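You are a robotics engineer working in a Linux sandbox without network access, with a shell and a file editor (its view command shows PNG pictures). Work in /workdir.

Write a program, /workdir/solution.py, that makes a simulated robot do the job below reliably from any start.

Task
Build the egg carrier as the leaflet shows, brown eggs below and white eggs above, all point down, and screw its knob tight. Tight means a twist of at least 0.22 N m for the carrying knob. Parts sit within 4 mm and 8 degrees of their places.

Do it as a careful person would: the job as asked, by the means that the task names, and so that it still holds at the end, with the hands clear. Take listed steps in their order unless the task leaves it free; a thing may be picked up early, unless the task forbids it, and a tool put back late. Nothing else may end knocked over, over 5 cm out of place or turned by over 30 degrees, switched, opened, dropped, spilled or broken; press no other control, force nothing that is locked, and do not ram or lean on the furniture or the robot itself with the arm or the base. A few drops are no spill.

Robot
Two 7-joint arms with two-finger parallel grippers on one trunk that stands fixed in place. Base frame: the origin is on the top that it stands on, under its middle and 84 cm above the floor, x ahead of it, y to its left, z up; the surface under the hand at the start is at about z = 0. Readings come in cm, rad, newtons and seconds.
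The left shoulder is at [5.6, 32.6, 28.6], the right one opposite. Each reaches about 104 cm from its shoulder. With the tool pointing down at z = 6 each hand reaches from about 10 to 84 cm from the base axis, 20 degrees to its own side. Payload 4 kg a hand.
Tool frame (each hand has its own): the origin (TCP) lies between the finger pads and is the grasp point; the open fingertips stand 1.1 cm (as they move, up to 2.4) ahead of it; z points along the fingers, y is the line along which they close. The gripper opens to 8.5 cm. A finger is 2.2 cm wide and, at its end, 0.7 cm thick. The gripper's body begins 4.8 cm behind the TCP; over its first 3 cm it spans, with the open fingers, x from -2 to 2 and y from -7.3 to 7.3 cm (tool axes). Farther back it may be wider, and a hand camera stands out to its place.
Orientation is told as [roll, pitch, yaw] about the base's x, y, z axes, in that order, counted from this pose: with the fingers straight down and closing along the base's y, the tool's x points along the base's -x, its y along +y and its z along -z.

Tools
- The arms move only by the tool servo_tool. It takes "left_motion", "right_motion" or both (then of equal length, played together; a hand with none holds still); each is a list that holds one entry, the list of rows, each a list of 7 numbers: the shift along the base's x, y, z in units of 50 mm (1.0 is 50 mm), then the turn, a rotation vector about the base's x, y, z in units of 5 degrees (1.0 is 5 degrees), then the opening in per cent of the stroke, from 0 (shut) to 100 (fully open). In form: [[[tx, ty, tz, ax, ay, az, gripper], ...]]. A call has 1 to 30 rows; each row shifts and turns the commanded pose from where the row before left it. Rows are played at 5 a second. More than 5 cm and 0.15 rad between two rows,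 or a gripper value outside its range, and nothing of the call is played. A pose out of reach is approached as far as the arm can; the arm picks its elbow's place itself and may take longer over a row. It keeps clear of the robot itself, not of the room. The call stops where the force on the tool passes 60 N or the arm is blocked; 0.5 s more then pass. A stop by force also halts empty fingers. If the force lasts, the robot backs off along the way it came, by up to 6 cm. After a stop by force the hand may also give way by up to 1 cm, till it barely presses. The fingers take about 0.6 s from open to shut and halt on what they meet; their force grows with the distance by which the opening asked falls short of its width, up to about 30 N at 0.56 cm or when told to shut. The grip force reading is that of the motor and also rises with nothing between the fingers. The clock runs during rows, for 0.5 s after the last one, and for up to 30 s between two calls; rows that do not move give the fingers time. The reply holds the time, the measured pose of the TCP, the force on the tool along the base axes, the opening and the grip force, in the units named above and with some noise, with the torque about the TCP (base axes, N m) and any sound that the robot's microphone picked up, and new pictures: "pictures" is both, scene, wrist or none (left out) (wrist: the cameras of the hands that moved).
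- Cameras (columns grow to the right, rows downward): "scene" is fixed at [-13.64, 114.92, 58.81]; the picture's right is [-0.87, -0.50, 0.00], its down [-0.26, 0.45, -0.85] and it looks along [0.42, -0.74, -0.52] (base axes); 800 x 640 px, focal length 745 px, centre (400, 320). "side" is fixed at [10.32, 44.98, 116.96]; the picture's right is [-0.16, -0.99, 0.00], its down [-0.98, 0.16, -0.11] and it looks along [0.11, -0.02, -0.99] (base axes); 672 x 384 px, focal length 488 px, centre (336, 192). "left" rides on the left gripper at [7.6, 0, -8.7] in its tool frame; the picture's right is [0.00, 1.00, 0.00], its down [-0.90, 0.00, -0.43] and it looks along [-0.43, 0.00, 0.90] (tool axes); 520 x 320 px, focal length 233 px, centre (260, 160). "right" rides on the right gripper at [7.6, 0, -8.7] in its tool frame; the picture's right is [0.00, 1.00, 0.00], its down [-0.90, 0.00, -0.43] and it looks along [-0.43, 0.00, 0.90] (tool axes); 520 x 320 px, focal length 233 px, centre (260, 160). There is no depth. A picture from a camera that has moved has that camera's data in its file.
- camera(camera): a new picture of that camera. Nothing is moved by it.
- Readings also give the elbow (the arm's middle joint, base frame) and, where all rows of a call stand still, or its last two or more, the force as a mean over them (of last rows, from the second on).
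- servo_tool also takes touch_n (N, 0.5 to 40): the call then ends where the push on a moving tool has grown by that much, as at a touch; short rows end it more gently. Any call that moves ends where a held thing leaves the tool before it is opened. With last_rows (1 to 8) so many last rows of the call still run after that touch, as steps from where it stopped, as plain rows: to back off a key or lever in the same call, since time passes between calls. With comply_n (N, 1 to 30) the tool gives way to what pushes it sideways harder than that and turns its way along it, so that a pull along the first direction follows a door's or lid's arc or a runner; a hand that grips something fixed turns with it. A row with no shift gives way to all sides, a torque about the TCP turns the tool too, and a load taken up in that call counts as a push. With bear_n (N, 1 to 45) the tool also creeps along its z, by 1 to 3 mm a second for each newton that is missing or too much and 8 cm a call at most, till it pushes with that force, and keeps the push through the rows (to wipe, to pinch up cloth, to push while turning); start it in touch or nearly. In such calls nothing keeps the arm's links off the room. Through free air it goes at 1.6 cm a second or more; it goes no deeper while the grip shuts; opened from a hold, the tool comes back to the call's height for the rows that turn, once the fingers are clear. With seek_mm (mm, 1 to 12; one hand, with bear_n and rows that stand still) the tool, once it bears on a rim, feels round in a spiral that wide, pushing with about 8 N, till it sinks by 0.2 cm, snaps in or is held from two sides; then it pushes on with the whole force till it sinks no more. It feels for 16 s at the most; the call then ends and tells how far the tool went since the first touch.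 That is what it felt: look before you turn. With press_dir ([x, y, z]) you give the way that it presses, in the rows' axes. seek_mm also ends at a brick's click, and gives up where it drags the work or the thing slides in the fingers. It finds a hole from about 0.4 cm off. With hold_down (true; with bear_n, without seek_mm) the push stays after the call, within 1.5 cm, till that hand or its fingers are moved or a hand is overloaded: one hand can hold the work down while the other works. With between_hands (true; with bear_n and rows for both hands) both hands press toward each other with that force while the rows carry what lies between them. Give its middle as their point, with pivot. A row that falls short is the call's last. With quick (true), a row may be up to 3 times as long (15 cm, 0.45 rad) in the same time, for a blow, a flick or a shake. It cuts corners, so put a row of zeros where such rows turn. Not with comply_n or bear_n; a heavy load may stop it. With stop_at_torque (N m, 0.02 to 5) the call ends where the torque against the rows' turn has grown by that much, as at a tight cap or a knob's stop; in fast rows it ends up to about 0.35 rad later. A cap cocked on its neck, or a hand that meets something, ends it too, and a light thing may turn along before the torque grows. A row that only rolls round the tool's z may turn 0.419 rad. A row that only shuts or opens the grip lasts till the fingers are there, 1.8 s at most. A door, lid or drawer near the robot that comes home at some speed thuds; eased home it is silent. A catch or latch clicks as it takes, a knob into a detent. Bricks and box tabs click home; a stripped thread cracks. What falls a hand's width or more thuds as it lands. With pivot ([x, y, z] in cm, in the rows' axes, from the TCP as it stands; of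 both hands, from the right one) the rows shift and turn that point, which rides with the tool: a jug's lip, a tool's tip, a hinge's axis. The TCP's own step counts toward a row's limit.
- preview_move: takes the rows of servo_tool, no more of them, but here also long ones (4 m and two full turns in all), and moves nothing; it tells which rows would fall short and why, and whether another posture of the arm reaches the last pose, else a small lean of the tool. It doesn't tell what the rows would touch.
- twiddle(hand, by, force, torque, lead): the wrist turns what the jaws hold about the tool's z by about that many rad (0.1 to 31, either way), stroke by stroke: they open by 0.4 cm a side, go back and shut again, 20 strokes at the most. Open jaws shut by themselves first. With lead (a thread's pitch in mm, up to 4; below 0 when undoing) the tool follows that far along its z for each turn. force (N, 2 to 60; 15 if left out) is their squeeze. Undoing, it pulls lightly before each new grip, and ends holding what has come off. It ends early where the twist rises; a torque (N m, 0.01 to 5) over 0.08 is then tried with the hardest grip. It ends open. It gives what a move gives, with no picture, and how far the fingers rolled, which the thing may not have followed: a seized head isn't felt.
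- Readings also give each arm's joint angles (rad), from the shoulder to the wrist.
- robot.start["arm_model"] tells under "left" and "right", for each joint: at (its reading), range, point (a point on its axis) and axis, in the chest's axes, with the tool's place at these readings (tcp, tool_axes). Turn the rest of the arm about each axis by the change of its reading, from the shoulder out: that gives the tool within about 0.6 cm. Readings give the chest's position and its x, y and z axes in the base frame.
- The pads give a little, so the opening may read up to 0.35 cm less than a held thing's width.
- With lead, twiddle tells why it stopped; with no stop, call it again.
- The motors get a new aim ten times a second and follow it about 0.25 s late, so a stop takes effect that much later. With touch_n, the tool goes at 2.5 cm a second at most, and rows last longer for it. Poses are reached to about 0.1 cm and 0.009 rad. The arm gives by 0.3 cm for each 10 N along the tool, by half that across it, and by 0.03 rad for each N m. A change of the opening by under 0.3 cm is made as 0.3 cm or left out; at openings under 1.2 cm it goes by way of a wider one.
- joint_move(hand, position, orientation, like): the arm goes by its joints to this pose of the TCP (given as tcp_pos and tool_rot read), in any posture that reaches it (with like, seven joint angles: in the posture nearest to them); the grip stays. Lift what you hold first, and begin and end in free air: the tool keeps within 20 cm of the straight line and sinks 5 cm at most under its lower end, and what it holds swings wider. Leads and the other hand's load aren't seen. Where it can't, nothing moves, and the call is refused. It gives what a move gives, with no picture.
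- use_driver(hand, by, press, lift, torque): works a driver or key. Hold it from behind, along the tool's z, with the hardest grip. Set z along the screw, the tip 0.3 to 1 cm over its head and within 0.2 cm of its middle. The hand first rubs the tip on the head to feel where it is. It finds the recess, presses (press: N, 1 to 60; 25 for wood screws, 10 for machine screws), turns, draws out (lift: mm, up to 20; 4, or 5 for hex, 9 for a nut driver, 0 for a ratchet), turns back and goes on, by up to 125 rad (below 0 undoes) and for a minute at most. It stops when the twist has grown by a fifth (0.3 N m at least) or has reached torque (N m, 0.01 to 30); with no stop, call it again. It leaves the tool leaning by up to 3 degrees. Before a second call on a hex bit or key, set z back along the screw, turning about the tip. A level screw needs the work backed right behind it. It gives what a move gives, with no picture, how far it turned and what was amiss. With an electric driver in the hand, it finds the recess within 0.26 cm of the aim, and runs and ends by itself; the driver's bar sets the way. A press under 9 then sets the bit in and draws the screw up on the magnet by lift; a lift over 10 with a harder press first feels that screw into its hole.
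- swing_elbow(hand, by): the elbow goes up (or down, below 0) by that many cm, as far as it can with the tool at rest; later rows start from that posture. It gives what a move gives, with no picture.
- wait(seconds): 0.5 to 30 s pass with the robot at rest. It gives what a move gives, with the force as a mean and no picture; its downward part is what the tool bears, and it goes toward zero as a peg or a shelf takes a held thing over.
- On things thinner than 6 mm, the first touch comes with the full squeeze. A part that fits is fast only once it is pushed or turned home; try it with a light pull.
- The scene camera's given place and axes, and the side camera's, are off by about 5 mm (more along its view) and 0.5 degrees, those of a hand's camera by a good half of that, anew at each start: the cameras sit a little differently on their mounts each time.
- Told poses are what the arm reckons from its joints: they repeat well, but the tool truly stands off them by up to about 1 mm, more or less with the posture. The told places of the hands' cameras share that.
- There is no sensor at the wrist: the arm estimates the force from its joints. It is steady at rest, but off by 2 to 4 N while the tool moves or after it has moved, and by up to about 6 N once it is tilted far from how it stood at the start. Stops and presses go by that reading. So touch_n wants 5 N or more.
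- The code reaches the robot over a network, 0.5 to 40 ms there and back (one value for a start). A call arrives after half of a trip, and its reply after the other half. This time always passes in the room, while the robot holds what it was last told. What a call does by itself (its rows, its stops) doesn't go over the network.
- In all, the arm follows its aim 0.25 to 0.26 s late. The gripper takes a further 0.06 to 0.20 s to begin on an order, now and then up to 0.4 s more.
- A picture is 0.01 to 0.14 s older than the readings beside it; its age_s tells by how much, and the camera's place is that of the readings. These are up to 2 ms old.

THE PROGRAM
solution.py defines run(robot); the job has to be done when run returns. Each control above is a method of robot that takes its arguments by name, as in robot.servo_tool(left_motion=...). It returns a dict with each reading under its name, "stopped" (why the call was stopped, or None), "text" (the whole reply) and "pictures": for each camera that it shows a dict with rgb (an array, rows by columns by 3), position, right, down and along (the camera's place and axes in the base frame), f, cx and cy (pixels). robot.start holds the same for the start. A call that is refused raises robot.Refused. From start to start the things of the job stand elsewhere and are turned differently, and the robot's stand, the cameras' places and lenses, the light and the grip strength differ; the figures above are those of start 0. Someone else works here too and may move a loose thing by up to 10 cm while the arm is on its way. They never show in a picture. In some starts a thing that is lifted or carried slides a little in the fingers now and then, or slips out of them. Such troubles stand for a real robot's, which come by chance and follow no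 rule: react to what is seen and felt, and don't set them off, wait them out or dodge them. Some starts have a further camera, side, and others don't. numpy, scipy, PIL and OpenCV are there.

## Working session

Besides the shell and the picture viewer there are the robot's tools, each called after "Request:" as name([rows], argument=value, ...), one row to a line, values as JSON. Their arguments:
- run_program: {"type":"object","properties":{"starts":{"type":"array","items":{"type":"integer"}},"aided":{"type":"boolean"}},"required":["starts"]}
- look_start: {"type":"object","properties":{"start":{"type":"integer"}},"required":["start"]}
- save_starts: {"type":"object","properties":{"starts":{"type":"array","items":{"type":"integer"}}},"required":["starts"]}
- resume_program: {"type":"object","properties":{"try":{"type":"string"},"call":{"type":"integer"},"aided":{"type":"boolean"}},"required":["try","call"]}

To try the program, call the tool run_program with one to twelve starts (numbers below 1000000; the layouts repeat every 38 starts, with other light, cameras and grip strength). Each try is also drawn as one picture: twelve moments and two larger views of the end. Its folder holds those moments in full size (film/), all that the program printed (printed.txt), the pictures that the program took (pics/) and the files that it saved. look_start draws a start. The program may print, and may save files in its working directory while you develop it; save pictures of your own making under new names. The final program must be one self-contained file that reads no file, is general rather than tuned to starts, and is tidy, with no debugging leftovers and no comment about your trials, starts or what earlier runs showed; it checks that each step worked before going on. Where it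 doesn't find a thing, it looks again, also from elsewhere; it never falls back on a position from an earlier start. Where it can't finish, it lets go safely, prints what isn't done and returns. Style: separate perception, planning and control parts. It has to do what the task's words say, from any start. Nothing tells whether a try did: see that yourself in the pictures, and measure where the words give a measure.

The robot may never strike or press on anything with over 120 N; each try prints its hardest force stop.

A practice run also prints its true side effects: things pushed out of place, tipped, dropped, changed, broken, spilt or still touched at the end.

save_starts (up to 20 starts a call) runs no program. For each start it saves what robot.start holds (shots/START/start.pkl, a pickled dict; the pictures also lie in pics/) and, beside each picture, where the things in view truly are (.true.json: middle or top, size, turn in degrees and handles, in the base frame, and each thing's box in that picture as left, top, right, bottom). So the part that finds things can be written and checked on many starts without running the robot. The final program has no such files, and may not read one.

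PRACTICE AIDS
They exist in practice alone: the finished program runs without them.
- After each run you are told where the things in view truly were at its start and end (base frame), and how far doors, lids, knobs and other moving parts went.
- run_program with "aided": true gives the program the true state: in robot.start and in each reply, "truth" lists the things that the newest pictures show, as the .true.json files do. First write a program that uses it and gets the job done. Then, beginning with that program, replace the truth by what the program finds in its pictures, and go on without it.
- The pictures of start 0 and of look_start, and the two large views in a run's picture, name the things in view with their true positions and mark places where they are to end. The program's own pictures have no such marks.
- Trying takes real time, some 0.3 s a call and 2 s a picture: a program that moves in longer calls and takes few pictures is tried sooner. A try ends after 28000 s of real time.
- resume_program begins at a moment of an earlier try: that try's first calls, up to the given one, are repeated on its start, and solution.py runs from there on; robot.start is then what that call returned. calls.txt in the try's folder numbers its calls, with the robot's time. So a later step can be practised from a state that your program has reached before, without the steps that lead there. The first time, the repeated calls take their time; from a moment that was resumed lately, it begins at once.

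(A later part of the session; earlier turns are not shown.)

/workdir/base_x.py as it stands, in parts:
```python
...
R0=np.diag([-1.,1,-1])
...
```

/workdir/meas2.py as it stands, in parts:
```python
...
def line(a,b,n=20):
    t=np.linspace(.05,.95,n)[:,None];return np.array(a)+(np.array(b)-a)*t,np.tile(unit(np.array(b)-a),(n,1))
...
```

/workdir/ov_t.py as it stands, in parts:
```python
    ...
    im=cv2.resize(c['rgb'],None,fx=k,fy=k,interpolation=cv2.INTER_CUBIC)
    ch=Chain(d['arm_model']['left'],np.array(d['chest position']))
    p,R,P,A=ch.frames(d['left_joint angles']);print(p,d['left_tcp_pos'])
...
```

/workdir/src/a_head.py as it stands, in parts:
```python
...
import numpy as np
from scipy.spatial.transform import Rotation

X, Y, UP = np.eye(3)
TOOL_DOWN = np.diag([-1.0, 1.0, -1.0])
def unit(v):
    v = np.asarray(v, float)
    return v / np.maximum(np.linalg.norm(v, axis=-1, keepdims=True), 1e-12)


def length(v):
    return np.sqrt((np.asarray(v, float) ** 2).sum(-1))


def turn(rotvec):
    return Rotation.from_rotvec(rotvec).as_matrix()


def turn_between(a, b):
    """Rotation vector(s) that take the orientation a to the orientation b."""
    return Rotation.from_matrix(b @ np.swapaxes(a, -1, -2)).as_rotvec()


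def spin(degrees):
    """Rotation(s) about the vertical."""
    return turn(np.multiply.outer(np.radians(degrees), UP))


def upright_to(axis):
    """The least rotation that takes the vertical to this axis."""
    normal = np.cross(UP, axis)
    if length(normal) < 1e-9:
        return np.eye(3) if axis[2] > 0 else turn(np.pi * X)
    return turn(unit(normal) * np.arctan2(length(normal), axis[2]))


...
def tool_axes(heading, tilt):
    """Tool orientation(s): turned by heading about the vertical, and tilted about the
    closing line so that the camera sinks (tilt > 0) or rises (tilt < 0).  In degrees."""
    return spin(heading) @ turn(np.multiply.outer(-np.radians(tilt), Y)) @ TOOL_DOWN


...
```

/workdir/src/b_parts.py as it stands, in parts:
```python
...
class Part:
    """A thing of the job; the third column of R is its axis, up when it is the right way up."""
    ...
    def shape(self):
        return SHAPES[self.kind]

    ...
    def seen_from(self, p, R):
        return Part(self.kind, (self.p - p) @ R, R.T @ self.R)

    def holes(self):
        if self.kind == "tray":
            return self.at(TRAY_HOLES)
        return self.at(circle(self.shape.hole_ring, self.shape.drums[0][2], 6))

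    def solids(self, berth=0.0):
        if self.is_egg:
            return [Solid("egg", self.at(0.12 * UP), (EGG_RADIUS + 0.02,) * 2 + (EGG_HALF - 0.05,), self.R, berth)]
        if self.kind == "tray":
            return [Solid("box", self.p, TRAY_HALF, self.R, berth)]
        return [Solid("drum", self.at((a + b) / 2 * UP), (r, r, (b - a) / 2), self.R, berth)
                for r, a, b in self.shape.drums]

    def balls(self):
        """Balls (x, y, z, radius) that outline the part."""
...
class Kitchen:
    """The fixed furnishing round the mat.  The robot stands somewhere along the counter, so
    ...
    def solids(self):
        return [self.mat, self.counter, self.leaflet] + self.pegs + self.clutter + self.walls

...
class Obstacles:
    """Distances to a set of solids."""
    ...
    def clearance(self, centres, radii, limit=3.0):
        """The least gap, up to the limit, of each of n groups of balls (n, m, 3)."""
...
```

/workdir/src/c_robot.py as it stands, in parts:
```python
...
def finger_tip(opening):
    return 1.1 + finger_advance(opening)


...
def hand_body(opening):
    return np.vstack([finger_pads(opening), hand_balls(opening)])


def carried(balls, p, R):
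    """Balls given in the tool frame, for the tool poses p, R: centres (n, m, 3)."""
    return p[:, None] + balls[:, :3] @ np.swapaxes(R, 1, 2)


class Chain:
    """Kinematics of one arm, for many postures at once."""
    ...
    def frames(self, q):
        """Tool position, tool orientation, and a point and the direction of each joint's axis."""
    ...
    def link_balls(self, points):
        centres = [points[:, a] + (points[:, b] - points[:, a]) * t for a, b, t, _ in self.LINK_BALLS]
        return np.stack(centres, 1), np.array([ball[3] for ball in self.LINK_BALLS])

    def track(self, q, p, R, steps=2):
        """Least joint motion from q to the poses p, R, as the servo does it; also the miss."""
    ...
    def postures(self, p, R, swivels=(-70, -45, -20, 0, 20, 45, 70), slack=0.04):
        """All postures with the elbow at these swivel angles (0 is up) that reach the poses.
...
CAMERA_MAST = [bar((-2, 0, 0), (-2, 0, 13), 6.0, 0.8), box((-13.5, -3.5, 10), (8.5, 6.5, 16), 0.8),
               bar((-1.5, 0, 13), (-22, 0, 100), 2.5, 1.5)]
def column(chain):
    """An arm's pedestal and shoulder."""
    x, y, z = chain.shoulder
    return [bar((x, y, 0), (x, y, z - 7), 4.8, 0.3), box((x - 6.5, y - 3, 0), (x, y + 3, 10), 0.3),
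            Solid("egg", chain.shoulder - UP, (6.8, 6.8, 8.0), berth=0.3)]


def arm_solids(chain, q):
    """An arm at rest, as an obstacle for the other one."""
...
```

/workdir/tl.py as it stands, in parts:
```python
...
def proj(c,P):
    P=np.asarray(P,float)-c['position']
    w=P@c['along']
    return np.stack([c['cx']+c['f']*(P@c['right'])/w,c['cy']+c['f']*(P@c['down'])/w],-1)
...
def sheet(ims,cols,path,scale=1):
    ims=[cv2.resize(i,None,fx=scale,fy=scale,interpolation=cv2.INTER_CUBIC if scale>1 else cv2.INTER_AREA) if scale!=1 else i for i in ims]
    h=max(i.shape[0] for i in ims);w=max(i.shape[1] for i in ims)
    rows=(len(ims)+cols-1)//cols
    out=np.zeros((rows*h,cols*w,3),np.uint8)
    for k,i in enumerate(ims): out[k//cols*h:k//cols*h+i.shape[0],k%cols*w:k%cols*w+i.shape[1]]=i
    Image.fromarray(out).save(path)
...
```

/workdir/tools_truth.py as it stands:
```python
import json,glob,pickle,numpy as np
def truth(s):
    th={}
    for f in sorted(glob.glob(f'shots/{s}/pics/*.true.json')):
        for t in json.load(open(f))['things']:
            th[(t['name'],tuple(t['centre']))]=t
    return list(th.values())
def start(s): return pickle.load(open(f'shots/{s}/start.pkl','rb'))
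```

```bash
cd /workdir && cat > src/e_space.py <<'E'
# =============================================================================
# Planning: room to move
# =============================================================================

JOINT_COST = np.array([1.0, 1.0, 0.8, 0.8, 0.4, 0.5, 0.25])
JOINT_SWEEP = np.array([60.0, 70.0, 50.0, 55.0, 30.0, 32.0, 10.0])   # cm of motion per rad, at most


def joint_distance(a, b):
    return length((a - b) * JOINT_COST)


class Space:
    """The room that one arm has among a set of solids."""

    def __init__(self, chain, solids):
        self.chain = chain
        self.room = Obstacles(solids)
        self.own = Obstacles(column(chain))

    def hand_gap(self, p, R, balls, limit=3.0):
        """Clearance of the balls that ride with the tool, at each of the poses."""
        centres = carried(balls, p, R)
        return np.minimum(self.room.clearance(centres, balls[:, 3], limit),
                          self.own.clearance(centres, balls[:, 3], limit))

    def arm_gap(self, q):
        """Clearance of the links from the room, and of the arm from itself, in each posture."""
        p, R, points, _ = self.chain.frames(q)
        centres, radii = self.chain.link_balls(points)
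        hand = carried(HAND_ROUGH, p, R)
        upper = length(hand[:, :, None] - centres[:, None, :5]) - HAND_ROUGH[:, 3:] - radii[:5]
        return np.min([self.room.clearance(centres, radii), self.own.clearance(centres[:, 7:], radii[7:]),
                       upper.min((1, 2))], 0)

    def gap(self, q, balls):
        p, R, _, _ = self.chain.frames(q)
        return np.minimum(self.hand_gap(p, R, balls), self.arm_gap(q))

    def follow(self, q, poses):
        """Plays tool poses from the postures q as the servo would.  Returns the last postures
        and, for each, the least room for the links and the least slack of the joints."""
        gap, slack = self.arm_gap(q), self.chain.slack(q)
        for p, R in poses:
            q, miss = self.chain.track(q, p, R)
            gap = np.minimum(gap, self.arm_gap(q))
            slack = np.minimum(slack, np.where(miss < 0.05, self.chain.slack(q), -1.0))
        return q, gap, slack

    def route(self, start, goal, balls, margin=1.5):
        """Postures that lead from start to goal along straight joint motions, or None."""
        ends = np.array([start, goal])
        end_gaps = self.gap(ends, balls) - 0.15
        rng = np.random.default_rng(0)

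        def free(q):
            eased = end_gaps + 0.12 * (np.abs(q[:, None] - ends) @ JOINT_SWEEP)
            return self.gap(q, balls) >= np.minimum(eased.min(1), margin)

        def passable(a, b):
            t = np.linspace(0, 1, 2 + int(np.abs(b - a) @ JOINT_SWEEP / 3.0))[:, None]
            return all(free(a + (b - a) * part).all() for part in (t[3::7], t))

        if passable(start, goal):
            return [goal]
        nodes, known = ends, {(0, 1): False}
        for spread in (0.15, 0.3, 0.5, 0.8, 1.2):
            fresh = np.vstack([self._raised(ends, rng, 12), start + (goal - start) * rng.uniform(-0.1, 1.1, (150, 1))
                               + rng.normal(0, spread, (150, 7))])
            fresh = fresh[self.chain.slack(fresh) > 0.05]
            nodes = np.vstack([nodes, fresh[free(fresh)][:70]])
            cost = joint_distance(nodes[:, None], nodes) + 0.15
            for (a, b), good in known.items():
                cost[a, b] = cost[b, a] = cost[a, b] * good
            for _ in range(120):
                before = dijkstra(cost, indices=0, return_predecessors=True)[1]
                if before[1] < 0:
                    break
                way = [1]
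                while way[-1]:
                    way.append(before[way[-1]])
                for a, b in (sorted(edge) for edge in zip(way, way[1:])):
                    if (a, b) not in known:
                        known[a, b] = passable(nodes[a], nodes[b])
                    if not known[a, b]:
                        cost[a, b] = cost[b, a] = 0
                        break
                else:
                    return list(nodes[way[-2::-1]])
        return None

    def _raised(self, ends, rng, n):
        """Postures with the hand lifted or drawn back from where it is in these."""
        q = np.repeat(ends, n, 0)
        p, R, _, _ = self.chain.frames(q)
        shift = rng.uniform(0, 14, (len(q), 1)) * UP - rng.uniform(0, 10, (len(q), 1)) * R[:, :, 2]
        return self.chain.track(q, p + shift + rng.normal(0, 2.5, p.shape), R, steps=4)[0]
E
python - <<'E'
import re
s=open('/workdir/src/a_head.py').read()
s=s.replace("from scipy.spatial.transform import Rotation","from scipy.sparse.csgraph import dijkstra\nfrom scipy.spatial.transform import Rotation")
open('/workdir/src/a_head.py','w').write(s)
s=open('/workdir/src/c_robot.py').read()
s=s.replace('''def carried(balls''','''HAND_ROUGH = np.array([(0, 0, -1.0, 3.5), (0, 4.0, -5.5, 3.2), (0, -4.0, -5.5, 3.2), (0, 0, -11.0, 4.0),
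                       (7.0, 0, -10.5, 3.0), (0, 0, -17.0, 4.5)])


def carried(balls''')
open('/workdir/src/c_robot.py','w').write(s)
E
cat > mk.sh <<'E'
#!/bin/bash
# usage: mk.sh files... -> solution.py
out=/workdir/solution.py; : > $out
first=1
for f in "$@"; do [ $first = 1 ] || printf '\n\n' >> $out; first=0; cat $f >> $out; done
python -m py_compile $out
E
chmod +x mk.sh; mkdir -p exp
cat > exp/common.py <<'E'
np.set_printoptions(precision=3,suppress=True,linewidth=170)
def rpy(r): return Rotation.from_euler('xyz',r).as_matrix()@TOOL_DOWN
def to_rpy(R): return Rotation.from_matrix(R@TOOL_DOWN).as_euler('xyz')
class H:
    def __init__(s,robot,side):
        s.robot=robot;s.side=side;s.r=robot.start;s.grip=100.
        s.chain=Chain(ARM[side],np.array([0,0,28.6]));s.sync()
    def sync(s): s.p,s.R=s.pose()
    @property
    def q(s): return np.array(s.r[s.side+'_joint angles'])
    def pose(s): return np.array(s.r[s.side+'_tcp_pos']),rpy(s.r[s.side+'_tool_rot'])
    def say(s,tag):
        r=s.r;d=s.side;a,B=s.pose()
        print(f"{tag:10s} t={r['time_s']:.1f} p={a} err={a-s.p} {turn_between(s.R,B)} F={r[d+'_force']} T={r[d+'_torque']} w={r[d+'_gripper_width']} g={r[d+'_gripper_force']} stop={r['stopped']}")
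        ex=[l for l in r['text'].split('\n') if not l.startswith(('left_','right_','time_s','chest'))]
        if ex: print('      ',' | '.join(ex)[:420])
    def jm(s,q):
        p,R,_,_=s.chain.frames(q)
        try:
            s.r=s.robot.joint_move(hand=s.side,position=p[0].tolist(),orientation=to_rpy(R[0]).tolist(),like=[float(x) for x in q])
            s.p,s.R=p[0],R[0];s.say('jm');print('     dq',s.q-q)
            return True
        except s.robot.Refused as e:
            print('REFUSED',e);return False
    def rows(s,p,R,step=2.,tr=.1):
        dp=np.array(p,float)-s.p;w=turn_between(s.R,R)
        n=max(1,int(np.ceil(max(length(dp)/step,length(w)/tr))))
        s.p=np.array(p,float);s.R=R
        return [list(dp/5/n)+list(np.degrees(w)/5/n)+[s.grip] for _ in range(n)]
    def play(s,rows,tag='',**k):
        for i in range(0,len(rows),30):
            s.r=s.robot.servo_tool(**{s.side+'_motion':[[[float(x) for x in r] for r in rows[i:i+30]]]},**k)
            s.say(tag)
            if s.r['stopped']: s.sync();break
        return s.r
    def go(s,p,R=None,step=2.,tr=.1,tag='go',**k):
        return s.play(s.rows(p,s.R if R is None else R,step,tr),tag,**k)
    def fingers(s,cm,n=2):
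        s.grip=float(np.clip(cm/8.5*100,0,100));s.play([[0]*6+[s.grip]]*n,'grip %.2f'%cm)
    def shot(s,name=None):
        name=name or s.side
        r=s.robot.camera(camera=name);s.truth=r.get('truth');return r['pictures'][name]
    def best(s,space,poses,balls,n=3):
        """poses: list of candidates, each a list of (p,R); returns (index,q at first pose)"""
        P=np.array([[w[0] for w in c] for c in poses]);R=np.array([[w[1] for w in c] for c in poses])
        hg=np.min([space.hand_gap(P[:,i],R[:,i],balls) for i in range(P.shape[1])],0)
        idx,q=s.chain.postures(P[:,0],R[:,0])
        _,gap,slack=space.follow(q,[(P[idx,i],R[idx,i]) for i in range(1,P.shape[1])])
        sc=np.minimum(hg[idx],1)*3+np.minimum(gap,2.5)+np.minimum(slack,.3)*10-.4*joint_distance(q,s.q)-100*((gap<.5)|(slack<.12))
        k=np.argmax(sc);print('best',idx[k],'hand',hg[idx[k]].round(2),'arm',gap[k].round(2),'slack',slack[k].round(2),q[k])
        return idx[k],q[k]
    def travel(s,space,q,balls):
        way=space.route(s.q,q,balls);print('route',len(way))
        for w in way:
            if not s.jm(w):
                a=s.q
                for t in (.33,.67,1): s.jm(a+(w-a)*t)
def show_truth(tr,names=None):
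    for t in tr or []:
        if names is None or any(n in t['name'] for n in names): print('   truth',t['name'],t['centre'],'yaw',t.get('yaw'),'tilt',t.get('tilt'))
E
python - <<'E'
import sys; sys.path.insert(0,'/workdir')
import os; os.chdir('/workdir')
from tools_truth import *
open('exp/arm.py','w').write('ARM='+repr(start(0)['arm_model'])+'\n')
E
cat > exp/e1.py <<'E'
def run(robot):
    L=H(robot,'left');Rr=H(robot,'right')
    K=Kitchen((27,51.5))
    p=np.array([[10,72,20.]]);R=tool_axes(np.array([90.]),np.array([20.]))
    i,q=L.chain.postures(p,R);print(q)
    k=np.argmax(joint_distance(q,L.q)*(np.abs(q[:,1])<1.0)*(Space(L.chain,K.solids()).arm_gap(q)>1))
    sp=Space(L.chain,K.solids()+SHAPE_STAND+CAMERA_MAST+arm_solids(Rr.chain,Rr.q))
    way=sp.route(L.q,q[k],hand_body(8.5));print('start',L.q,'way',way)
    for w in way: L.jm(w)
    print(L.r['text'])
SHAPE_STAND=Part('stand',np.array([27,51.5,2.])).solids()
E
./mk.sh src/a_head.py src/b_parts.py src/c_robot.py src/e_space.py exp/arm.py exp/common.py exp/e1.py
cat > exp/fake.py <<'E'
import sys,os; sys.path.insert(0,'/workdir'); os.chdir('/workdir')
from tools_truth import start
import importlib, numpy as np, time
import solution as S
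class Fake:
    class Refused(Exception): pass
    def __init__(s,n):
        s.start=start(n);s.r=dict(s.start,text='');s.ch={k:S.Chain(s.start['arm_model'][k],np.array([0,0,28.6])) for k in ('left','right')}
    def put(s,side,q):
        p,R,_,_=s.ch[side].frames(q);s.r=dict(s.r);s.r[side+'_joint angles']=list(q);s.r[side+'_tcp_pos']=list(p[0]);s.r[side+'_tool_rot']=list(S.to_rpy(R[0]));return s.r
    def joint_move(s,hand,position,orientation,like): return s.put(hand,np.array(like))
    def servo_tool(s,left_motion=None,right_motion=None,**k):
        for side,m in (('left',left_motion),('right',right_motion)):
            if m:
                q=np.array([s.r[side+'_joint angles']]);p,R,_,_=s.ch[side].frames(q)
                for r in np.array(m[0]):
                    p=p+r[:3]*5;R=S.turn(np.radians(r[3:6]*5))@R;q,miss=s.ch[side].track(q,p,R)
                s.put(side,q[0])
        return s.r
    def camera(s,camera): return dict(s.r,pictures=s.start['pictures'])
    def wait(s,**k): return s.r
    def twiddle(s,**k): return s.r
t=time.time();S.run(Fake(int(sys.argv[1]) if len(sys.argv)>1 else 0));print('cpu',time.time()-t)
E
python exp/fake.py
```

```text
[[-2.421  0.948 -1.81   2.154  1.275  1.336  1.745]
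 [-2.494  0.639 -1.561  2.153  1.095  0.951  1.936]
 [-2.396  0.335 -1.184  2.155  0.733  0.63   2.301]
 [-1.435  0.131  0.     2.181  0.099  0.485  2.927]
 [-0.366  0.258  1.292  2.209 -0.507  0.558 -2.715]
 [-0.265  0.583  1.696  2.211 -0.962  0.873 -2.229]
 [-0.354  0.903  1.931  2.209 -1.157  1.263 -2.008]
 [-2.421  0.948 -1.81   2.156 -1.867 -1.336 -1.398]
 [-2.494  0.639 -1.561  2.155 -2.047 -0.95  -1.207]
 [-2.395  0.335 -1.184  2.156 -2.408 -0.63  -0.842]
 [-0.365  0.259  1.292  2.208  2.635 -0.559  0.425]
 [-0.265  0.584  1.695  2.209  2.179 -0.874  0.911]
 [-0.353  0.904  1.93   2.208  1.985 -1.263  1.132]
 [ 0.652 -0.949  1.281  2.208  1.258  1.337  1.745]
 [ 0.553 -0.63   1.512  2.209  1.087  0.94   1.944]
 [ 0.605 -0.296  1.875  2.209  0.685  0.595  2.374]
 [ 2.63  -0.299 -1.937  2.157 -0.573  0.588 -2.625]
 [ 2.775 -0.599 -1.519  2.155 -0.982  0.891 -2.215]
 [ 2.716 -0.906 -1.266  2.156 -1.18   1.267 -2.007]
 [ 0.652 -0.949  1.281  2.209 -1.884 -1.337 -1.398]
 [ 0.552 -0.629  1.512  2.211 -2.055 -0.939 -1.199]
 [ 0.605 -0.295  1.875  2.21  -2.457 -0.595 -0.768]
 [ 2.631 -0.299 -1.937  2.156  2.569 -0.589  0.515]
 [ 2.775 -0.6   -1.519  2.153  2.16  -0.892  0.925]
 [ 2.716 -0.907 -1.266  2.154  1.962 -1.267  1.133]]
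start [-2.295 -0.639 -1.108  1.66  -0.574  1.765 -1.984] way NoneTraceback (most recent call last):
  File "/workdir/exp/fake.py", line 23, in <module>
    t=time.time();S.run(Fake(int(sys.argv[1]) if len(sys.argv)>1 else 0));print('cpu',time.time()-t)
                  ~~~~~^^^^^^^^^^^^^^^^^^^^^^^^^^^^^^^^^^^^^^^^^^^^^^^^^^
  File "/workdir/solution.py", line 626, in run
    for w in way: L.jm(w)
             ^^^
TypeError: 'NoneType' object is not iterable
```

```bash
cd /workdir && cat > /tmp/t.py <<'E'
import sys,os; sys.path.insert(0,'/workdir'); os.chdir('/workdir')
from solution import *
from tools_truth import start
import time
class R_: start=start(0)
L=H(R_,'left');Rr=H(R_,'right');K=Kitchen((27,51.5))
p=np.array([[10,72,20.]]);R=tool_axes(np.array([90.]),np.array([20.]))
i,q=L.chain.postures(p,R)
sp=Space(L.chain,K.solids()+SHAPE_STAND+CAMERA_MAST+arm_solids(Rr.chain,Rr.q))
print(sp.gap(np.array([L.q]),hand_body(8.5)),sp.gap(q,hand_body(8.5)))
for k in range(len(q)):
    t=time.time();w=sp.route(L.q,q[k],hand_body(8.5));print(k,None if w is None else len(w),round(time.time()-t,2))
E
python /tmp/t.py
```

```text
[-1.436] [ 3.     3.     3.     3.     3.     3.    -4.17   3.     3.     3.     3.     3.    -4.179  3.     3.     3.     3.     3.    -4.22   3.     3.     3.     3.     3.
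 -4.229]
0 2 0.02
1 1 0.0
2 1 0.0
3 1 0.0
4 1 0.01
5 1 0.01
6 1 0.01
7 3 0.24
8 3 0.19
9 3 0.2
10 1 0.01
11 1 0.01
12 2 0.03
13 2 0.13
14 1 0.01
15 1 0.01
16 None 1.18
17 None 1.14
18 None 1.07
19 2 0.52
20 2 0.17
21 2 0.18
22 None 1.55
23 None 1.54
24 None 1.42
```

```bash
cd /workdir && cat > exp/e1.py <<'E'
def run(robot):
    L=H(robot,'left');Rr=H(robot,'right')
    K=Kitchen((27,51.5))
    p=np.array([[10,72,20.]]);R=tool_axes(np.array([90.]),np.array([20.]))
    i,q=L.chain.postures(p,R)
    sp=Space(L.chain,K.solids()+SHAPE_STAND+CAMERA_MAST+arm_solids(Rr.chain,Rr.q))
    for k in (14,2):
        way=sp.route(L.q,q[k],hand_body(8.5));print('start',L.q,'way',way)
        for w in way: L.jm(w)
    print(L.r['text'])
SHAPE_STAND=Part('stand',np.array([27,51.5,2.])).solids()
E
./mk.sh src/a_head.py src/b_parts.py src/c_robot.py src/e_space.py exp/arm.py exp/common.py exp/e1.py; python exp/fake.py | head -20
```

```text
start [-2.295 -0.639 -1.108  1.66  -0.574  1.765 -1.984] way [array([ 0.553, -0.63 ,  1.512,  2.209,  1.087,  0.94 ,  1.944])]
jm         t=0.0 p=[10. 72. 20.] err=[0. 0. 0.] [-0. -0. -0.] F=[0.0, 0.0, 0.0] T=[0.0, 0.0, 0.0] w=8.53 g=0.2 stop=None
       
     dq [0. 0. 0. 0. 0. 0. 0.]
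start [ 0.553 -0.63   1.512  2.209  1.087  0.94   1.944] way [array([-2.396,  0.335, -1.184,  2.155,  0.733,  0.63 ,  2.301])]
jm         t=0.0 p=[10. 72. 20.] err=[0. 0. 0.] [-0.  0.  0.] F=[0.0, 0.0, 0.0] T=[0.0, 0.0, 0.0] w=8.53 g=0.2 stop=None
       
     dq [0. 0. 0. 0. 0. 0. 0.]

cpu 0.017305374145507812
```

Request:
run_program(starts=[0])

```text
start 0: the program ran to its end; ended at 20 s after 2 calls; force stops 0; side effects: none; picture: runs/005_start0/film.png
truly, at the start (base frame, cm): short spacer middle [15.6, 43.9, 1.0], turned -92.0 degrees; egg plate middle [38.5, 16.5, 2.5], turned -90.0 degrees; brown egg middle [24.0, 76.8, 4.6], turned -90.0 degrees; brown egg middle [9.3, 72.6, 2.3], turned 95.0 degrees; brown egg middle [24.0, 64.8, 4.6], turned -90.0 degrees; brown egg middle [30.0, 76.8, 4.6], turned -90.0 degrees; brown egg middle [30.0, 70.8, 4.6], turned -90.0 degrees; brown egg middle [30.0, 64.8, 4.6], turned -90.0 degrees; long spacer middle [36.3, 58.5, 3.5], turned -176.0 degrees; egg plate middle [26.5, -6.7, 2.5], turned 63.0 degrees; white egg middle [36.0, 76.8, 4.6], turned -90.0 degrees; white egg middle [46.4, 51.1, 4.2], turned -175.0 degrees; white egg middle [36.0, 64.8, 4.6], turned -90.0 degrees; white egg middle [42.0, 76.8, 4.6], turned -90.0 degrees; white egg middle [42.0, 70.8, 4.6], turned -90.0 degrees; white egg middle [37.8, 50.8, 4.2], turned -20.0 degrees
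truly, at the end (base frame, cm): short spacer middle [15.6, 43.9, 1.0], turned -92.0 degrees; egg plate middle [38.5, 16.5, 2.5], turned -90.0 degrees; brown egg middle [24.0, 76.8, 4.6], turned -90.0 degrees; brown egg middle [9.3, 72.6, 2.3], turned 95.0 degrees; brown egg middle [24.0, 64.8, 4.6], turned -90.0 degrees; brown egg middle [30.0, 76.8, 4.6], turned -90.0 degrees; brown egg middle [30.0, 70.8, 4.6], turned -90.0 degrees; brown egg middle [30.0, 64.8, 4.6], turned -90.0 degrees; long spacer middle [36.3, 58.5, 3.5], turned -176.0 degrees; egg plate middle [26.5, -6.7, 2.5], turned 63.0 degrees; white egg middle [36.0, 76.8, 4.6], turned -90.0 degrees; white egg middle [46.4, 51.1, 4.2], turned -175.0 degrees; white egg middle [36.0, 64.8, 4.6], turned -90.0 degrees; white egg middle [42.0, 76.8, 4.6], turned -90.0 degrees; white egg middle [42.0, 70.8, 4.6], turned -90.0 degrees; white egg middle [37.8, 50.8, 4.2], turned -20.0 degrees
start [-2.295 -0.639 -1.108  1.66  -0.574  1.765 -1.984] way [array([ 0.553, -0.63 ,  1.512,  2.209,  1.087,  0.94 ,  1.944])]
jm         t=12.0 p=[ 9.94 71.97 20.  ] err=[-0.06 -0.03  0.  ] [-0.002 -0.003  0.006] F=[-1.6, 0.8, 2.5] T=[-0.27, -0.11, 0.05] w=8.53 g=0.1 stop=None
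     dq [ 0.    -0.016 -0.013 -0.003  0.006  0.02  -0.014]
start [ 0.553 -0.646  1.499  2.206  1.093  0.96   1.93 ] way [array([-2.396,  0.335, -1.184,  2.155,  0.733,  0.63 ,  2.301])]
jm         t=20.1 p=[10.03 71.98 19.97] err=[ 0.03 -0.02 -0.03] [-0.    -0.     0.003] F=[-0.8, 0.3, -0.3] T=[-0.08, -0.03, 0.08] w=8.53 g=0.0 stop=None
     dq [ 0.015 -0.014  0.029 -0.    -0.026 -0.012  0.022]
time_s: 20.1
left_tcp_pos: [10.03, 71.98, 19.97]
left_tool_rot: [0.0, -0.349, 1.574]
left_force: [-0.8, 0.3, -0.3]
left_torque: [-0.08, -0.03, 0.08]
left_gripper_width: 8.53
left_gripper_force: 0.0
left_joint angles: [-2.381, 0.321, -1.155, 2.155, 0.707, 0.618, 2.323]
left_elbow: [-3.8, 41.08, 68.7]
right_tcp_pos: [37.12, 6.24, 32.13]
right_tool_rot: [0.002, 0.0, 0.0]
right_force: [0.6, -0.3, 0.5]
right_torque: [0.05, 0.09, 0.0]
right_gripper_width: 8.53
right_gripper_force: 0.0
right_joint angles: [0.913, 0.463, 0.026, 1.21, -0.012, 1.47, 2.255]
right_elbow: [17.91, -18.49, 66.21]
chest position: [-0.0, -0.01, 28.6]
chest axes: [[1.0, 0.0, 0.0], [0.0, 1.0, 0.0], [0.0, 0.0, 1.0]]
```

View /workdir/runs/005_start0/film.png

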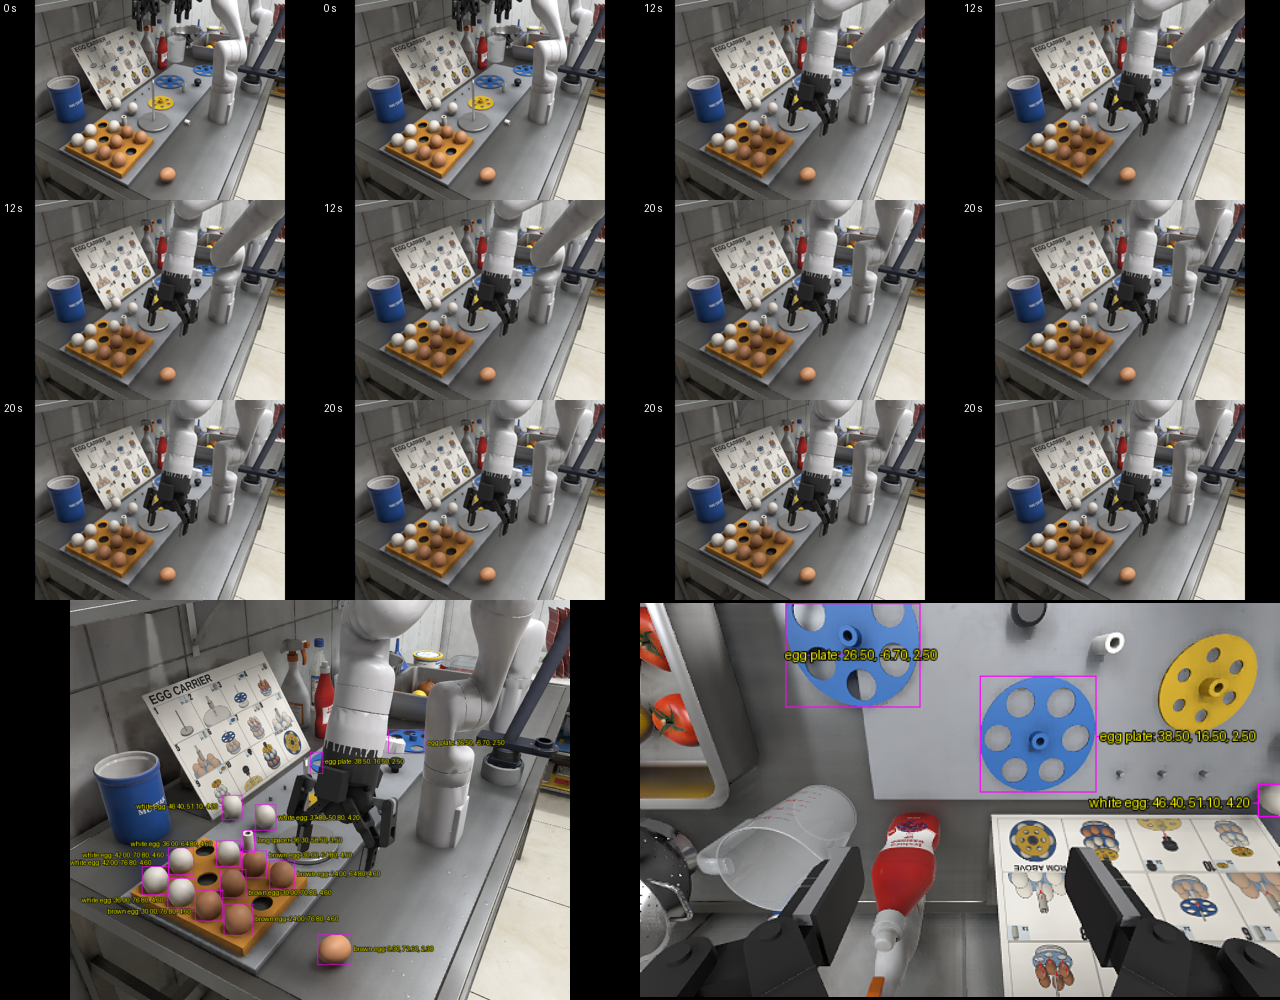

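```bash
cd /workdir && ls runs/005_start0/film runs/005_start0; cat ov_t.py
```

```text
runs/005_start0:
calls.txt
film
film.png
pics
printed.txt
solution.py

runs/005_start0/film:
00_0s.png
01_0s.png
02_12s.png
03_12s.png
04_12s.png
05_12s.png
06_20s.png
07_20s.png
08_20s.png
09_20s.png
10_20s.png
11_20s.png
from tl import *
import time
exec(open('src/a_head.py').read());exec(open('src/c_robot.py').read())
ims=[]
for s,box in ((6,(150,0,800,450)),(5,(60,0,710,450))):
    d=start(s);c=d['pictures']['scene'];k=2
    im=cv2.resize(c['rgb'],None,fx=k,fy=k,interpolation=cv2.INTER_CUBIC)
    ch=Chain(d['arm_model']['left'],np.array(d['chest position']))
    p,R,P,A=ch.frames(d['left_joint angles']);print(p,d['left_tcp_pos'])
    hb=hand_body(8.53);C=carried(hb,p,R)[0];r=hb[:,3]
    C2,r2=ch.link_balls(P)
    for x,rr in zip(np.vstack([C,C2[0]]),np.r_[r,r2]):
        u=proj(c,x)*k;cv2.circle(im,tuple(u.astype(int)),max(1,int(k*rr*c['f']/((x-c['position'])@c['along']))),(0,255,0),1)
    ims.append(im[box[1]*k:box[3]*k,box[0]*k:box[2]*k][:,:1000])
sheet(ims,2,'view/a.png')
t=time.time();H,T=np.meshgrid(np.arange(0,360,10),np.arange(-60,61,10));R=tool_axes(H.ravel(),T.ravel());i,q=ch.postures(np.tile([30,50,5.],(len(R),1)),R);print(len(R),len(set(i)),len(q),time.time()-t)
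print(tool_axes(0,30)@CAMERA_AT)
```

```bash
cd /workdir && cat >> exp/common.py <<'E'
def grip_poses(part,tilt,headings,h,depth,dx,width):
    """tool poses (world) for a part; pad point (dx,0,tip-depth) on part point (0,0,h)"""
    R=part.R@tool_axes(np.asarray(headings,float),np.full(len(headings),float(tilt)))
    return part.at([0,0,h])-R@np.array([dx,0,finger_tip(width)-depth]),R
class W:
    def __init__(s,robot,origin=(27,51.5)):
        s.K=Kitchen(origin);s.parts=[];s.L=H(robot,'left');s.R=H(robot,'right')
        s.stand=Part('stand',np.array([*origin,2.]));s.tray=Part('tray',np.array([33,origin[1]+19.3,2.4]))
    def space(s,h,skip=()):
        o=s.R if h is s.L else s.L
        return Space(h.chain,s.K.solids()+CAMERA_MAST+arm_solids(o.chain,o.q)+[x for p in s.parts+[s.stand,s.tray] if p not in skip for x in p.solids()])
    def pick(s,h,part,tilt,hh,depth,dx,width,extra,close,headings=np.arange(0,360,15),up=7):
        P,R=grip_poses(part,tilt,headings,hh,depth,dx,width)
        k,q=h.best(s.space(h,[part]),[[(p+z*UP,r) for z in (up,up/2,1,0)] for p,r in zip(P,R)],hand_body(width+extra))
        print('heading',headings[k])
        h.travel(s.space(h),q,hand_body(8.5));h.shot()
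        h.fingers(width+extra,1);h.go(P[k]+1*UP,R[k]);h.go(P[k],R[k],step=.5)
        for c in close: h.fingers(c,2)
        h.shot();s.G=part.seen_from(P[k],R[k]);s.parts.remove(part);s.width=width
        h.go(P[k]+up*UP,step=1.5);h.shot()
    def bring(s,h,target,ups,headings,extra=.6):
        G=s.G
        R=target.R@spin(np.asarray(headings,float))@G.R.T;P=target.p-R@G.p
        k,q=h.best(s.space(h),[[(p+z*UP,r) for z in ups] for p,r in zip(P,R)],hand_body(s.width+extra))
        print('heading',headings[k])
        h.travel(s.space(h),q,np.vstack([hand_body(s.width),G.balls()]));h.shot()
        return P[k],R[k]
def start0(robot):
    w=W(robot)
    for x in (24,30,36,42):
        for y in (64.8,70.8,76.8):
            if (x,y) not in ((24,70.8),(36,70.8),(42,64.8)): w.parts.append(Part('brown egg' if x<33 else 'white egg',np.array([x,y,4.6])))
    mk=lambda k,*p:Part(k,np.array(p,float))
    w.parts+=[mk('white egg',46.4,51.1,4.2),mk('white egg',37.8,50.8,4.2),mk('brown egg',9.3,72.6,2.3)]
    w.n=dict(short=Part('short spacer',np.array([15.6,43.9,1.]),upright_to(unit([0,1,0]))),plate=Part('plate',np.array([38.5,16.5,2.5]),spin(-90)),plate2=Part('plate',np.array([26.5,-6.7,2.5]),spin(63)),
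      long=mk('long spacer',36.3,58.5,3.5),long2=mk('long spacer',*LONG2,3.5),lid=Part('lid',np.array([*LID,2.5]),spin(-90)),knob=mk('knob',*KNOB,3.2))
    w.parts+=w.n.values()
    return w
E
python meas1.py | head -30; python -c "
from tools_truth import *
print([t for t in truth(0) if 'short' in t['name']])
for s in (9,10,25,32,20): print([t for t in truth(s) if 'spacer' in t['name']])"
```

```text
lid [31.282 37.53   1.8  ] [31.172 33.882  1.8  ] sp2 [27.156 22.641  5.315]
[[35.924 38.403  1.8  ]
 [34.072 34.386  1.8  ]
 [30.577 33.922  1.8  ]
 [28.261 36.963  1.8  ]
 [29.786 40.306  1.8  ]
 [33.089 40.86   1.8  ]] [31.951 37.473  1.8  ] [4.08  3.745 3.808 3.725 3.566 3.572]
median res 0.1720708565683997 4024
m [-0.025  0.093  0.038 -0.001 -0.001  0.002] +- [0.031 0.033 0.038 0.001 0.001 0.001]
z 1.513 +- 0.025
pl [38.48  16.482 90.124] +- [0.033 0.035 0.064]
pd [7.776 0.018 5.289 1.84 ] +- [0.009 0.011 0.006 0.004]
li [31.873 37.235  8.442] +- [0.027 0.026 0.06 ]
ld [5.785 0.05  3.595 0.806] +- [0.006 0.007 0.004 0.002]
lh [1.073 1.796 0.503] +- [0.003 0.007 0.004]
ph [1.062 1.79  0.509] +- [0.004 0.011 0.004]
s1 [36.383 58.62   0.777  3.864  0.775] +- [0.028 0.026 0.009 0.015 0.011]
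s2 [27.29  22.626  0.985  3.79   0.497] +- [0.033 0.034 0.005 0.01  0.006]
e1 [46.363 51.054] +- [0.027 0.024]
e2 [37.763 50.734] +- [0.026 0.023]
ez 3.837 +- 0.027
ed [ 3.009  2.097  0.224 -0.086] +- [0.008 0.005 0.007 0.012]
b [26.99  51.436  6.058  0.537] +- [0.029 0.025 0.007 0.013]
d0 [ 0.036 -0.011  0.042 -0.001  0.    -0.   ] +- [0.028 0.03  0.023 0.001 0.001 0.   ]
d1 [ 0.049 -0.014 -0.029  0.     0.    -0.   ] +- [0.024 0.027 0.022 0.001 0.001 0.   ]
d2 [ 0.053 -0.015 -0.013  0.     0.     0.   ] +- [0.023 0.025 0.021 0.001 0.001 0.001]
d3 [-0.042  0.006 -0.028  0.    -0.    -0.   ] +- [0.022 0.021 0.018 0.001 0.001 0.001]
d4 [-0.044 -0.007 -0.024  0.     0.     0.   ] +- [0.019 0.02  0.02  0.001 0.001 0.001]
d5 [-0.032 -0.019 -0.011  0.    -0.     0.   ] +- [0.02  0.021 0.02  0.001 0.001 0.001]
d6 [-0.049  0.014  0.008  0.    -0.    -0.   ] +- [0.018 0.018 0.018 0.001 0.001 0.   ]
[{'name': 'short spacer', 'centre': [15.6, 43.9, 1.0], 'size': [2.0, 1.9, 2.0], 'yaw': -92.0, 'tilt': 90, 'foot_top_z': [0.0, 1.9], 'box': [335, 220, 344, 230]}]
[{'name': 'short spacer', 'centre': [15.9, 56.8, 1.0], 'size': [2.0, 1.9, 2.0], 'yaw': 94.0, 'tilt': 90, 'foot_top_z': [0.0, 1.9], 'box': [275, 144, 283, 152]}, {'name': 'long spacer', 'centre': [29.2, 38.6, 3.5], 'size': [2.0, 1.9, 4.2], 'yaw': -157.0, 'tilt': 0, 'foot_top_z': [1.4, 5.6], 'box': [338, 163, 345, 173]}]
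[{'name': 'short spacer', 'centre': [15.9, 16.7, 1.0], 'size': [2.0, 1.9, 2.0], 'yaw': -93.0, 'tilt': 90, 'foot_top_z': [-0.4, 2.3], 'box': [314, 240, 325, 252]}, {'name': 'long spacer', 'centre': [50.0, 20.2, 2.3], 'size': [2.0, 1.9, 4.2], 'yaw': -173.0, 'tilt': 48, 'foot_top_z': [0.1, 4.5], 'box': [335, 100, 346, 119]}]
[{'name': 'short spacer', 'centre': [38.4, 35.8, 2.4], 'size': [2.0, 1.9, 2.0], 'yaw': -17.0, 'tilt': 0, 'foot_top_z': [1.4, 3.4], 'box': [294, 164, 302, 173]}, {'name': 'long spacer', 'centre': [15.8, 41.6, 1.0], 'size': [2.0, 1.9, 4.2], 'yaw': 90.0, 'tilt': 90, 'foot_top_z': [-0.3, 2.2], 'box': [349, 219, 365, 232]}]
[{'name': 'short spacer', 'centre': [45.3, 19.2, 2.4], 'size': [2.0, 1.9, 2.0], 'yaw': 88.0, 'tilt': 0, 'foot_top_z': [1.4, 3.4], 'box': [414, 163, 421, 171]}, {'name': 'long spacer', 'centre': [14.7, 26.1, 1.0], 'size': [2.0, 1.9, 4.2], 'yaw': -80.0, 'tilt': 90, 'foot_top_z': [-0.4, 2.3], 'box': [322, 189, 335, 202]}]
[{'name': 'short spacer', 'centre': [33.6, 19.2, 2.4], 'size': [2.0, 1.9, 2.0], 'yaw': -59.0, 'tilt': 0, 'foot_top_z': [1.4, 3.4], 'box': [391, 195, 399, 204]}, {'name': 'long spacer', 'centre': [44.3, 26.5, 3.5], 'size': [2.0, 1.9, 4.2], 'yaw': -30.0, 'tilt': 0, 'foot_top_z': [1.4, 5.6], 'box': [368, 154, 376, 166]}]
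```

```bash
cd /workdir && cat > /tmp/v.py <<'E'
import sys; sys.path.insert(0,'/workdir')
from tl import *
ims=[]
for s,P in ((0,[15.6,43.9,1]),(9,[15.9,56.8,1]),(10,[15.9,16.7,1]),(25,[15.8,41.6,1]),(32,[14.7,26.1,1]),(10,[50,20.2,2.3]),(20,[50.5,59,1])):
  for cam in ('scene','side'):
    c=start(s)['pictures'][cam];u,v=proj(c,P).astype(int);h=36 if cam=='scene' else 18
    im=np.pad(c['rgb'],((50,50),(50,50),(0,0)))[v+50-h:v+50+h,u+50-h:u+50+h];im=cv2.resize(im,(216,216),interpolation=cv2.INTER_CUBIC)
    for d,col in (([3,0,0],(255,0,0)),([0,3,0],(0,255,0))):
        e=(proj(c,np.add(P,d))-proj(c,P))*108/h;cv2.line(im,(40,170),tuple((np.array([40,170])+e*.6).astype(int)),col,1)
    ims.append(im)
sheet(ims[::2]+ims[1::2],7,'view/a.png')
E
python /tmp/v.py
```

```text
(no output)
```

View /workdir/view/a.png

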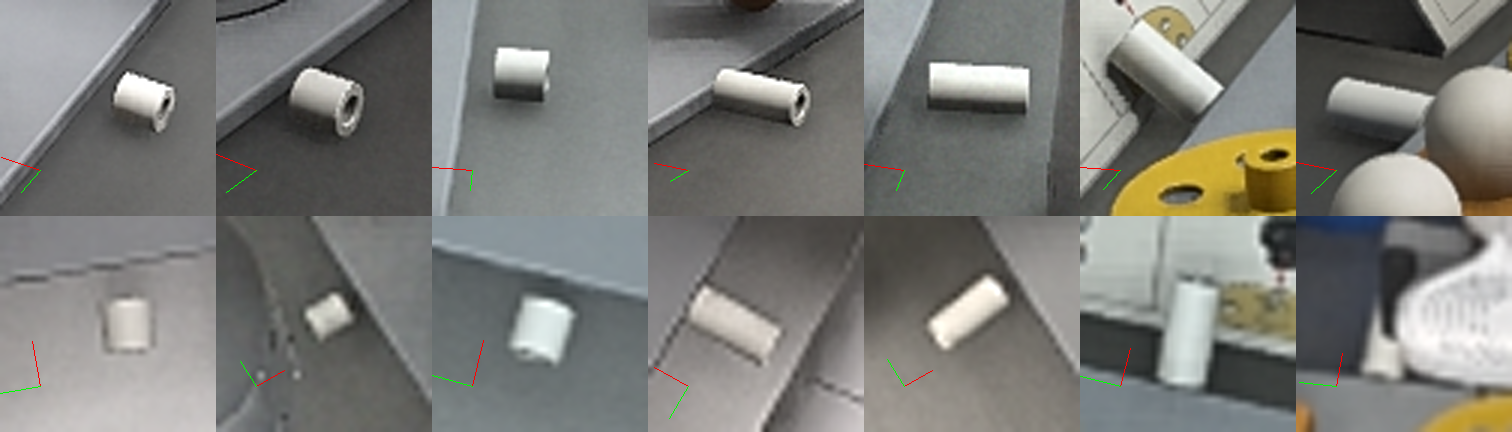

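```bash
cd /workdir && sed -i 's/upright_to(unit(\[0,1,0\]))/upright_to(unit([1,-.03,0]))/' exp/common.py && cat > exp/e2.py <<'E'
LONG2=(27.27,22.62);LID=(31.87,37.24);KNOB=(23.7,13.06)
def thread(w,h,kind,z,R0=np.eye(3),headings=np.arange(0,360,15)):
    t=Part(kind,np.array([27,51.5,z]),R0);half=t.shape.height/2
    top=21+half-z
    P,R=w.bring(h,t,[top+2,top-2,top/2,top/4,0],headings)
    h.go(P+(top+.5)*UP,R,step=.7);h.shot();h.shot('scene')
    h.go(P+(top-1.)*UP,step=.25,touch_n=6,tag='enter');h.shot()
    if h.r['stopped']:
        h.play([[0]*6+[h.grip]]*2,'seek',bear_n=8,seek_mm=4,press_dir=[0,0,-1]);h.sync();P=np.r_[h.p[:2],P[2]]
    h.go(P+(top/2)*UP,step=.5,touch_n=12,tag='down')
    h.go(P+1*UP,step=.5,touch_n=12,tag='down')
    h.go(P-.3*UP,step=.15,touch_n=6,tag='seat');h.shot()
    h.fingers(w.width+.8)
    h.go(h.p+2*UP,step=1);h.go(P+(top+3)*UP);h.shot();h.shot('scene');show_truth(h.truth,['spacer','plate'])
    w.parts.append(t)
def run(robot):
    w=start0(robot);L,Rr=w.L,w.R
    k,q=Rr.best(w.space(Rr),[[(np.array([28,-36,30.]),tool_axes(0,0))]*2],hand_body(8.5));Rr.travel(w.space(Rr),q,hand_body(8.5))
    w.pick(L,w.n['short'],45,0.,.15,0,2.,1.5,[0],headings=np.arange(0,360,5)+1.)
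    thread(w,L,'short spacer',3.6)
    w.pick(L,w.n['plate'],30,-.25,0,.6,2.2,1.5,[0],headings=np.arange(0,360,15))
    thread(w,L,'plate',5.7,spin(-90),np.arange(0,360,60))
    plate=w.parts[-1]
    for egg,hole,close in ((w.parts[2],3,[4.3,4.2,4.1,4.0]),(w.parts[0],2,[4.2,3.8,3.5,3.0])):
        print('egg',egg.p)
        w.pick(L,egg,10,.3,.9,0,4.28,.9,close)
        t=Part(egg.kind,plate.holes()[hole]+1.2*UP);print('to',t.p)
        P,R=w.bring(L,t,[7,3,1,0],np.arange(0,360,15))
        L.go(P+.8*UP,R,step=1.);L.shot()
        L.go(P-.5*UP,step=.1,touch_n=5,tag='seat');L.shot()
        L.fingers(5.);L.go(P+7*UP);L.shot();L.shot('scene');show_truth([x for x in L.truth or [] if x['centre'][2]>4.7 or x['tilt']>1])
        w.parts.append(t)
E
cat >> exp/fake.py <<'E'
E
./mk.sh src/a_head.py src/b_parts.py src/c_robot.py src/e_space.py exp/arm.py exp/common.py exp/e2.py; python exp/fake.py | grep -E "best|heading|route|egg|to |Error|line|cpu"
```

```text
best 0 hand 3.0 arm 3.0 slack 0.46 [ 1.383 -0.55   0.912  2.072  0.43   1.442  2.533]
route 2
best 71 hand 0.09 arm 3.0 slack 0.36 [-0.992  0.989 -1.014  2.164  0.689  1.42   2.573]
heading 356.0
route 3
best 21 hand 0.14 arm 3.0 slack 0.4 [-1.421  0.321  0.001  1.983 -0.574  1.438 -0.607]
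heading 315
route 3
best 9 hand 0.7 arm 3.0 slack 0.37 [-1.488 -0.806 -1.943  2.121 -0.398  0.599  2.048]
heading 135
route 2
best 4 hand 0.79 arm 3.0 slack 0.48 [-1.776  0.402 -0.895  1.823 -0.114  1.373 -0.921]
heading 240
route 2
egg [30.  64.8  4.6]
best 21 hand 0.57 arm 3.0 slack 0.58 [-1.518  0.566 -0.656  1.881  0.218  0.833 -1.569]
heading 315
route 1
to [27.   56.8   6.15]
best 21 hand 0.52 arm 3.0 slack 0.44 [-1.528  0.475 -0.779  2.012  0.257  0.923 -0.954]
heading 315
route 1
egg [24.  64.8  4.6]
best 19 hand 0.57 arm 3.0 slack 0.57 [-1.615  0.563 -0.66   1.89   0.258  0.93  -0.989]
heading 285
route 1
to [31.59 54.15  6.15]
best 0 hand 0.24 arm 3.0 slack 0.43 [-1.416  0.472 -0.784  2.019  0.221  0.861 -1.306]
heading 0
route 1
cpu 0.8175492286682129
```

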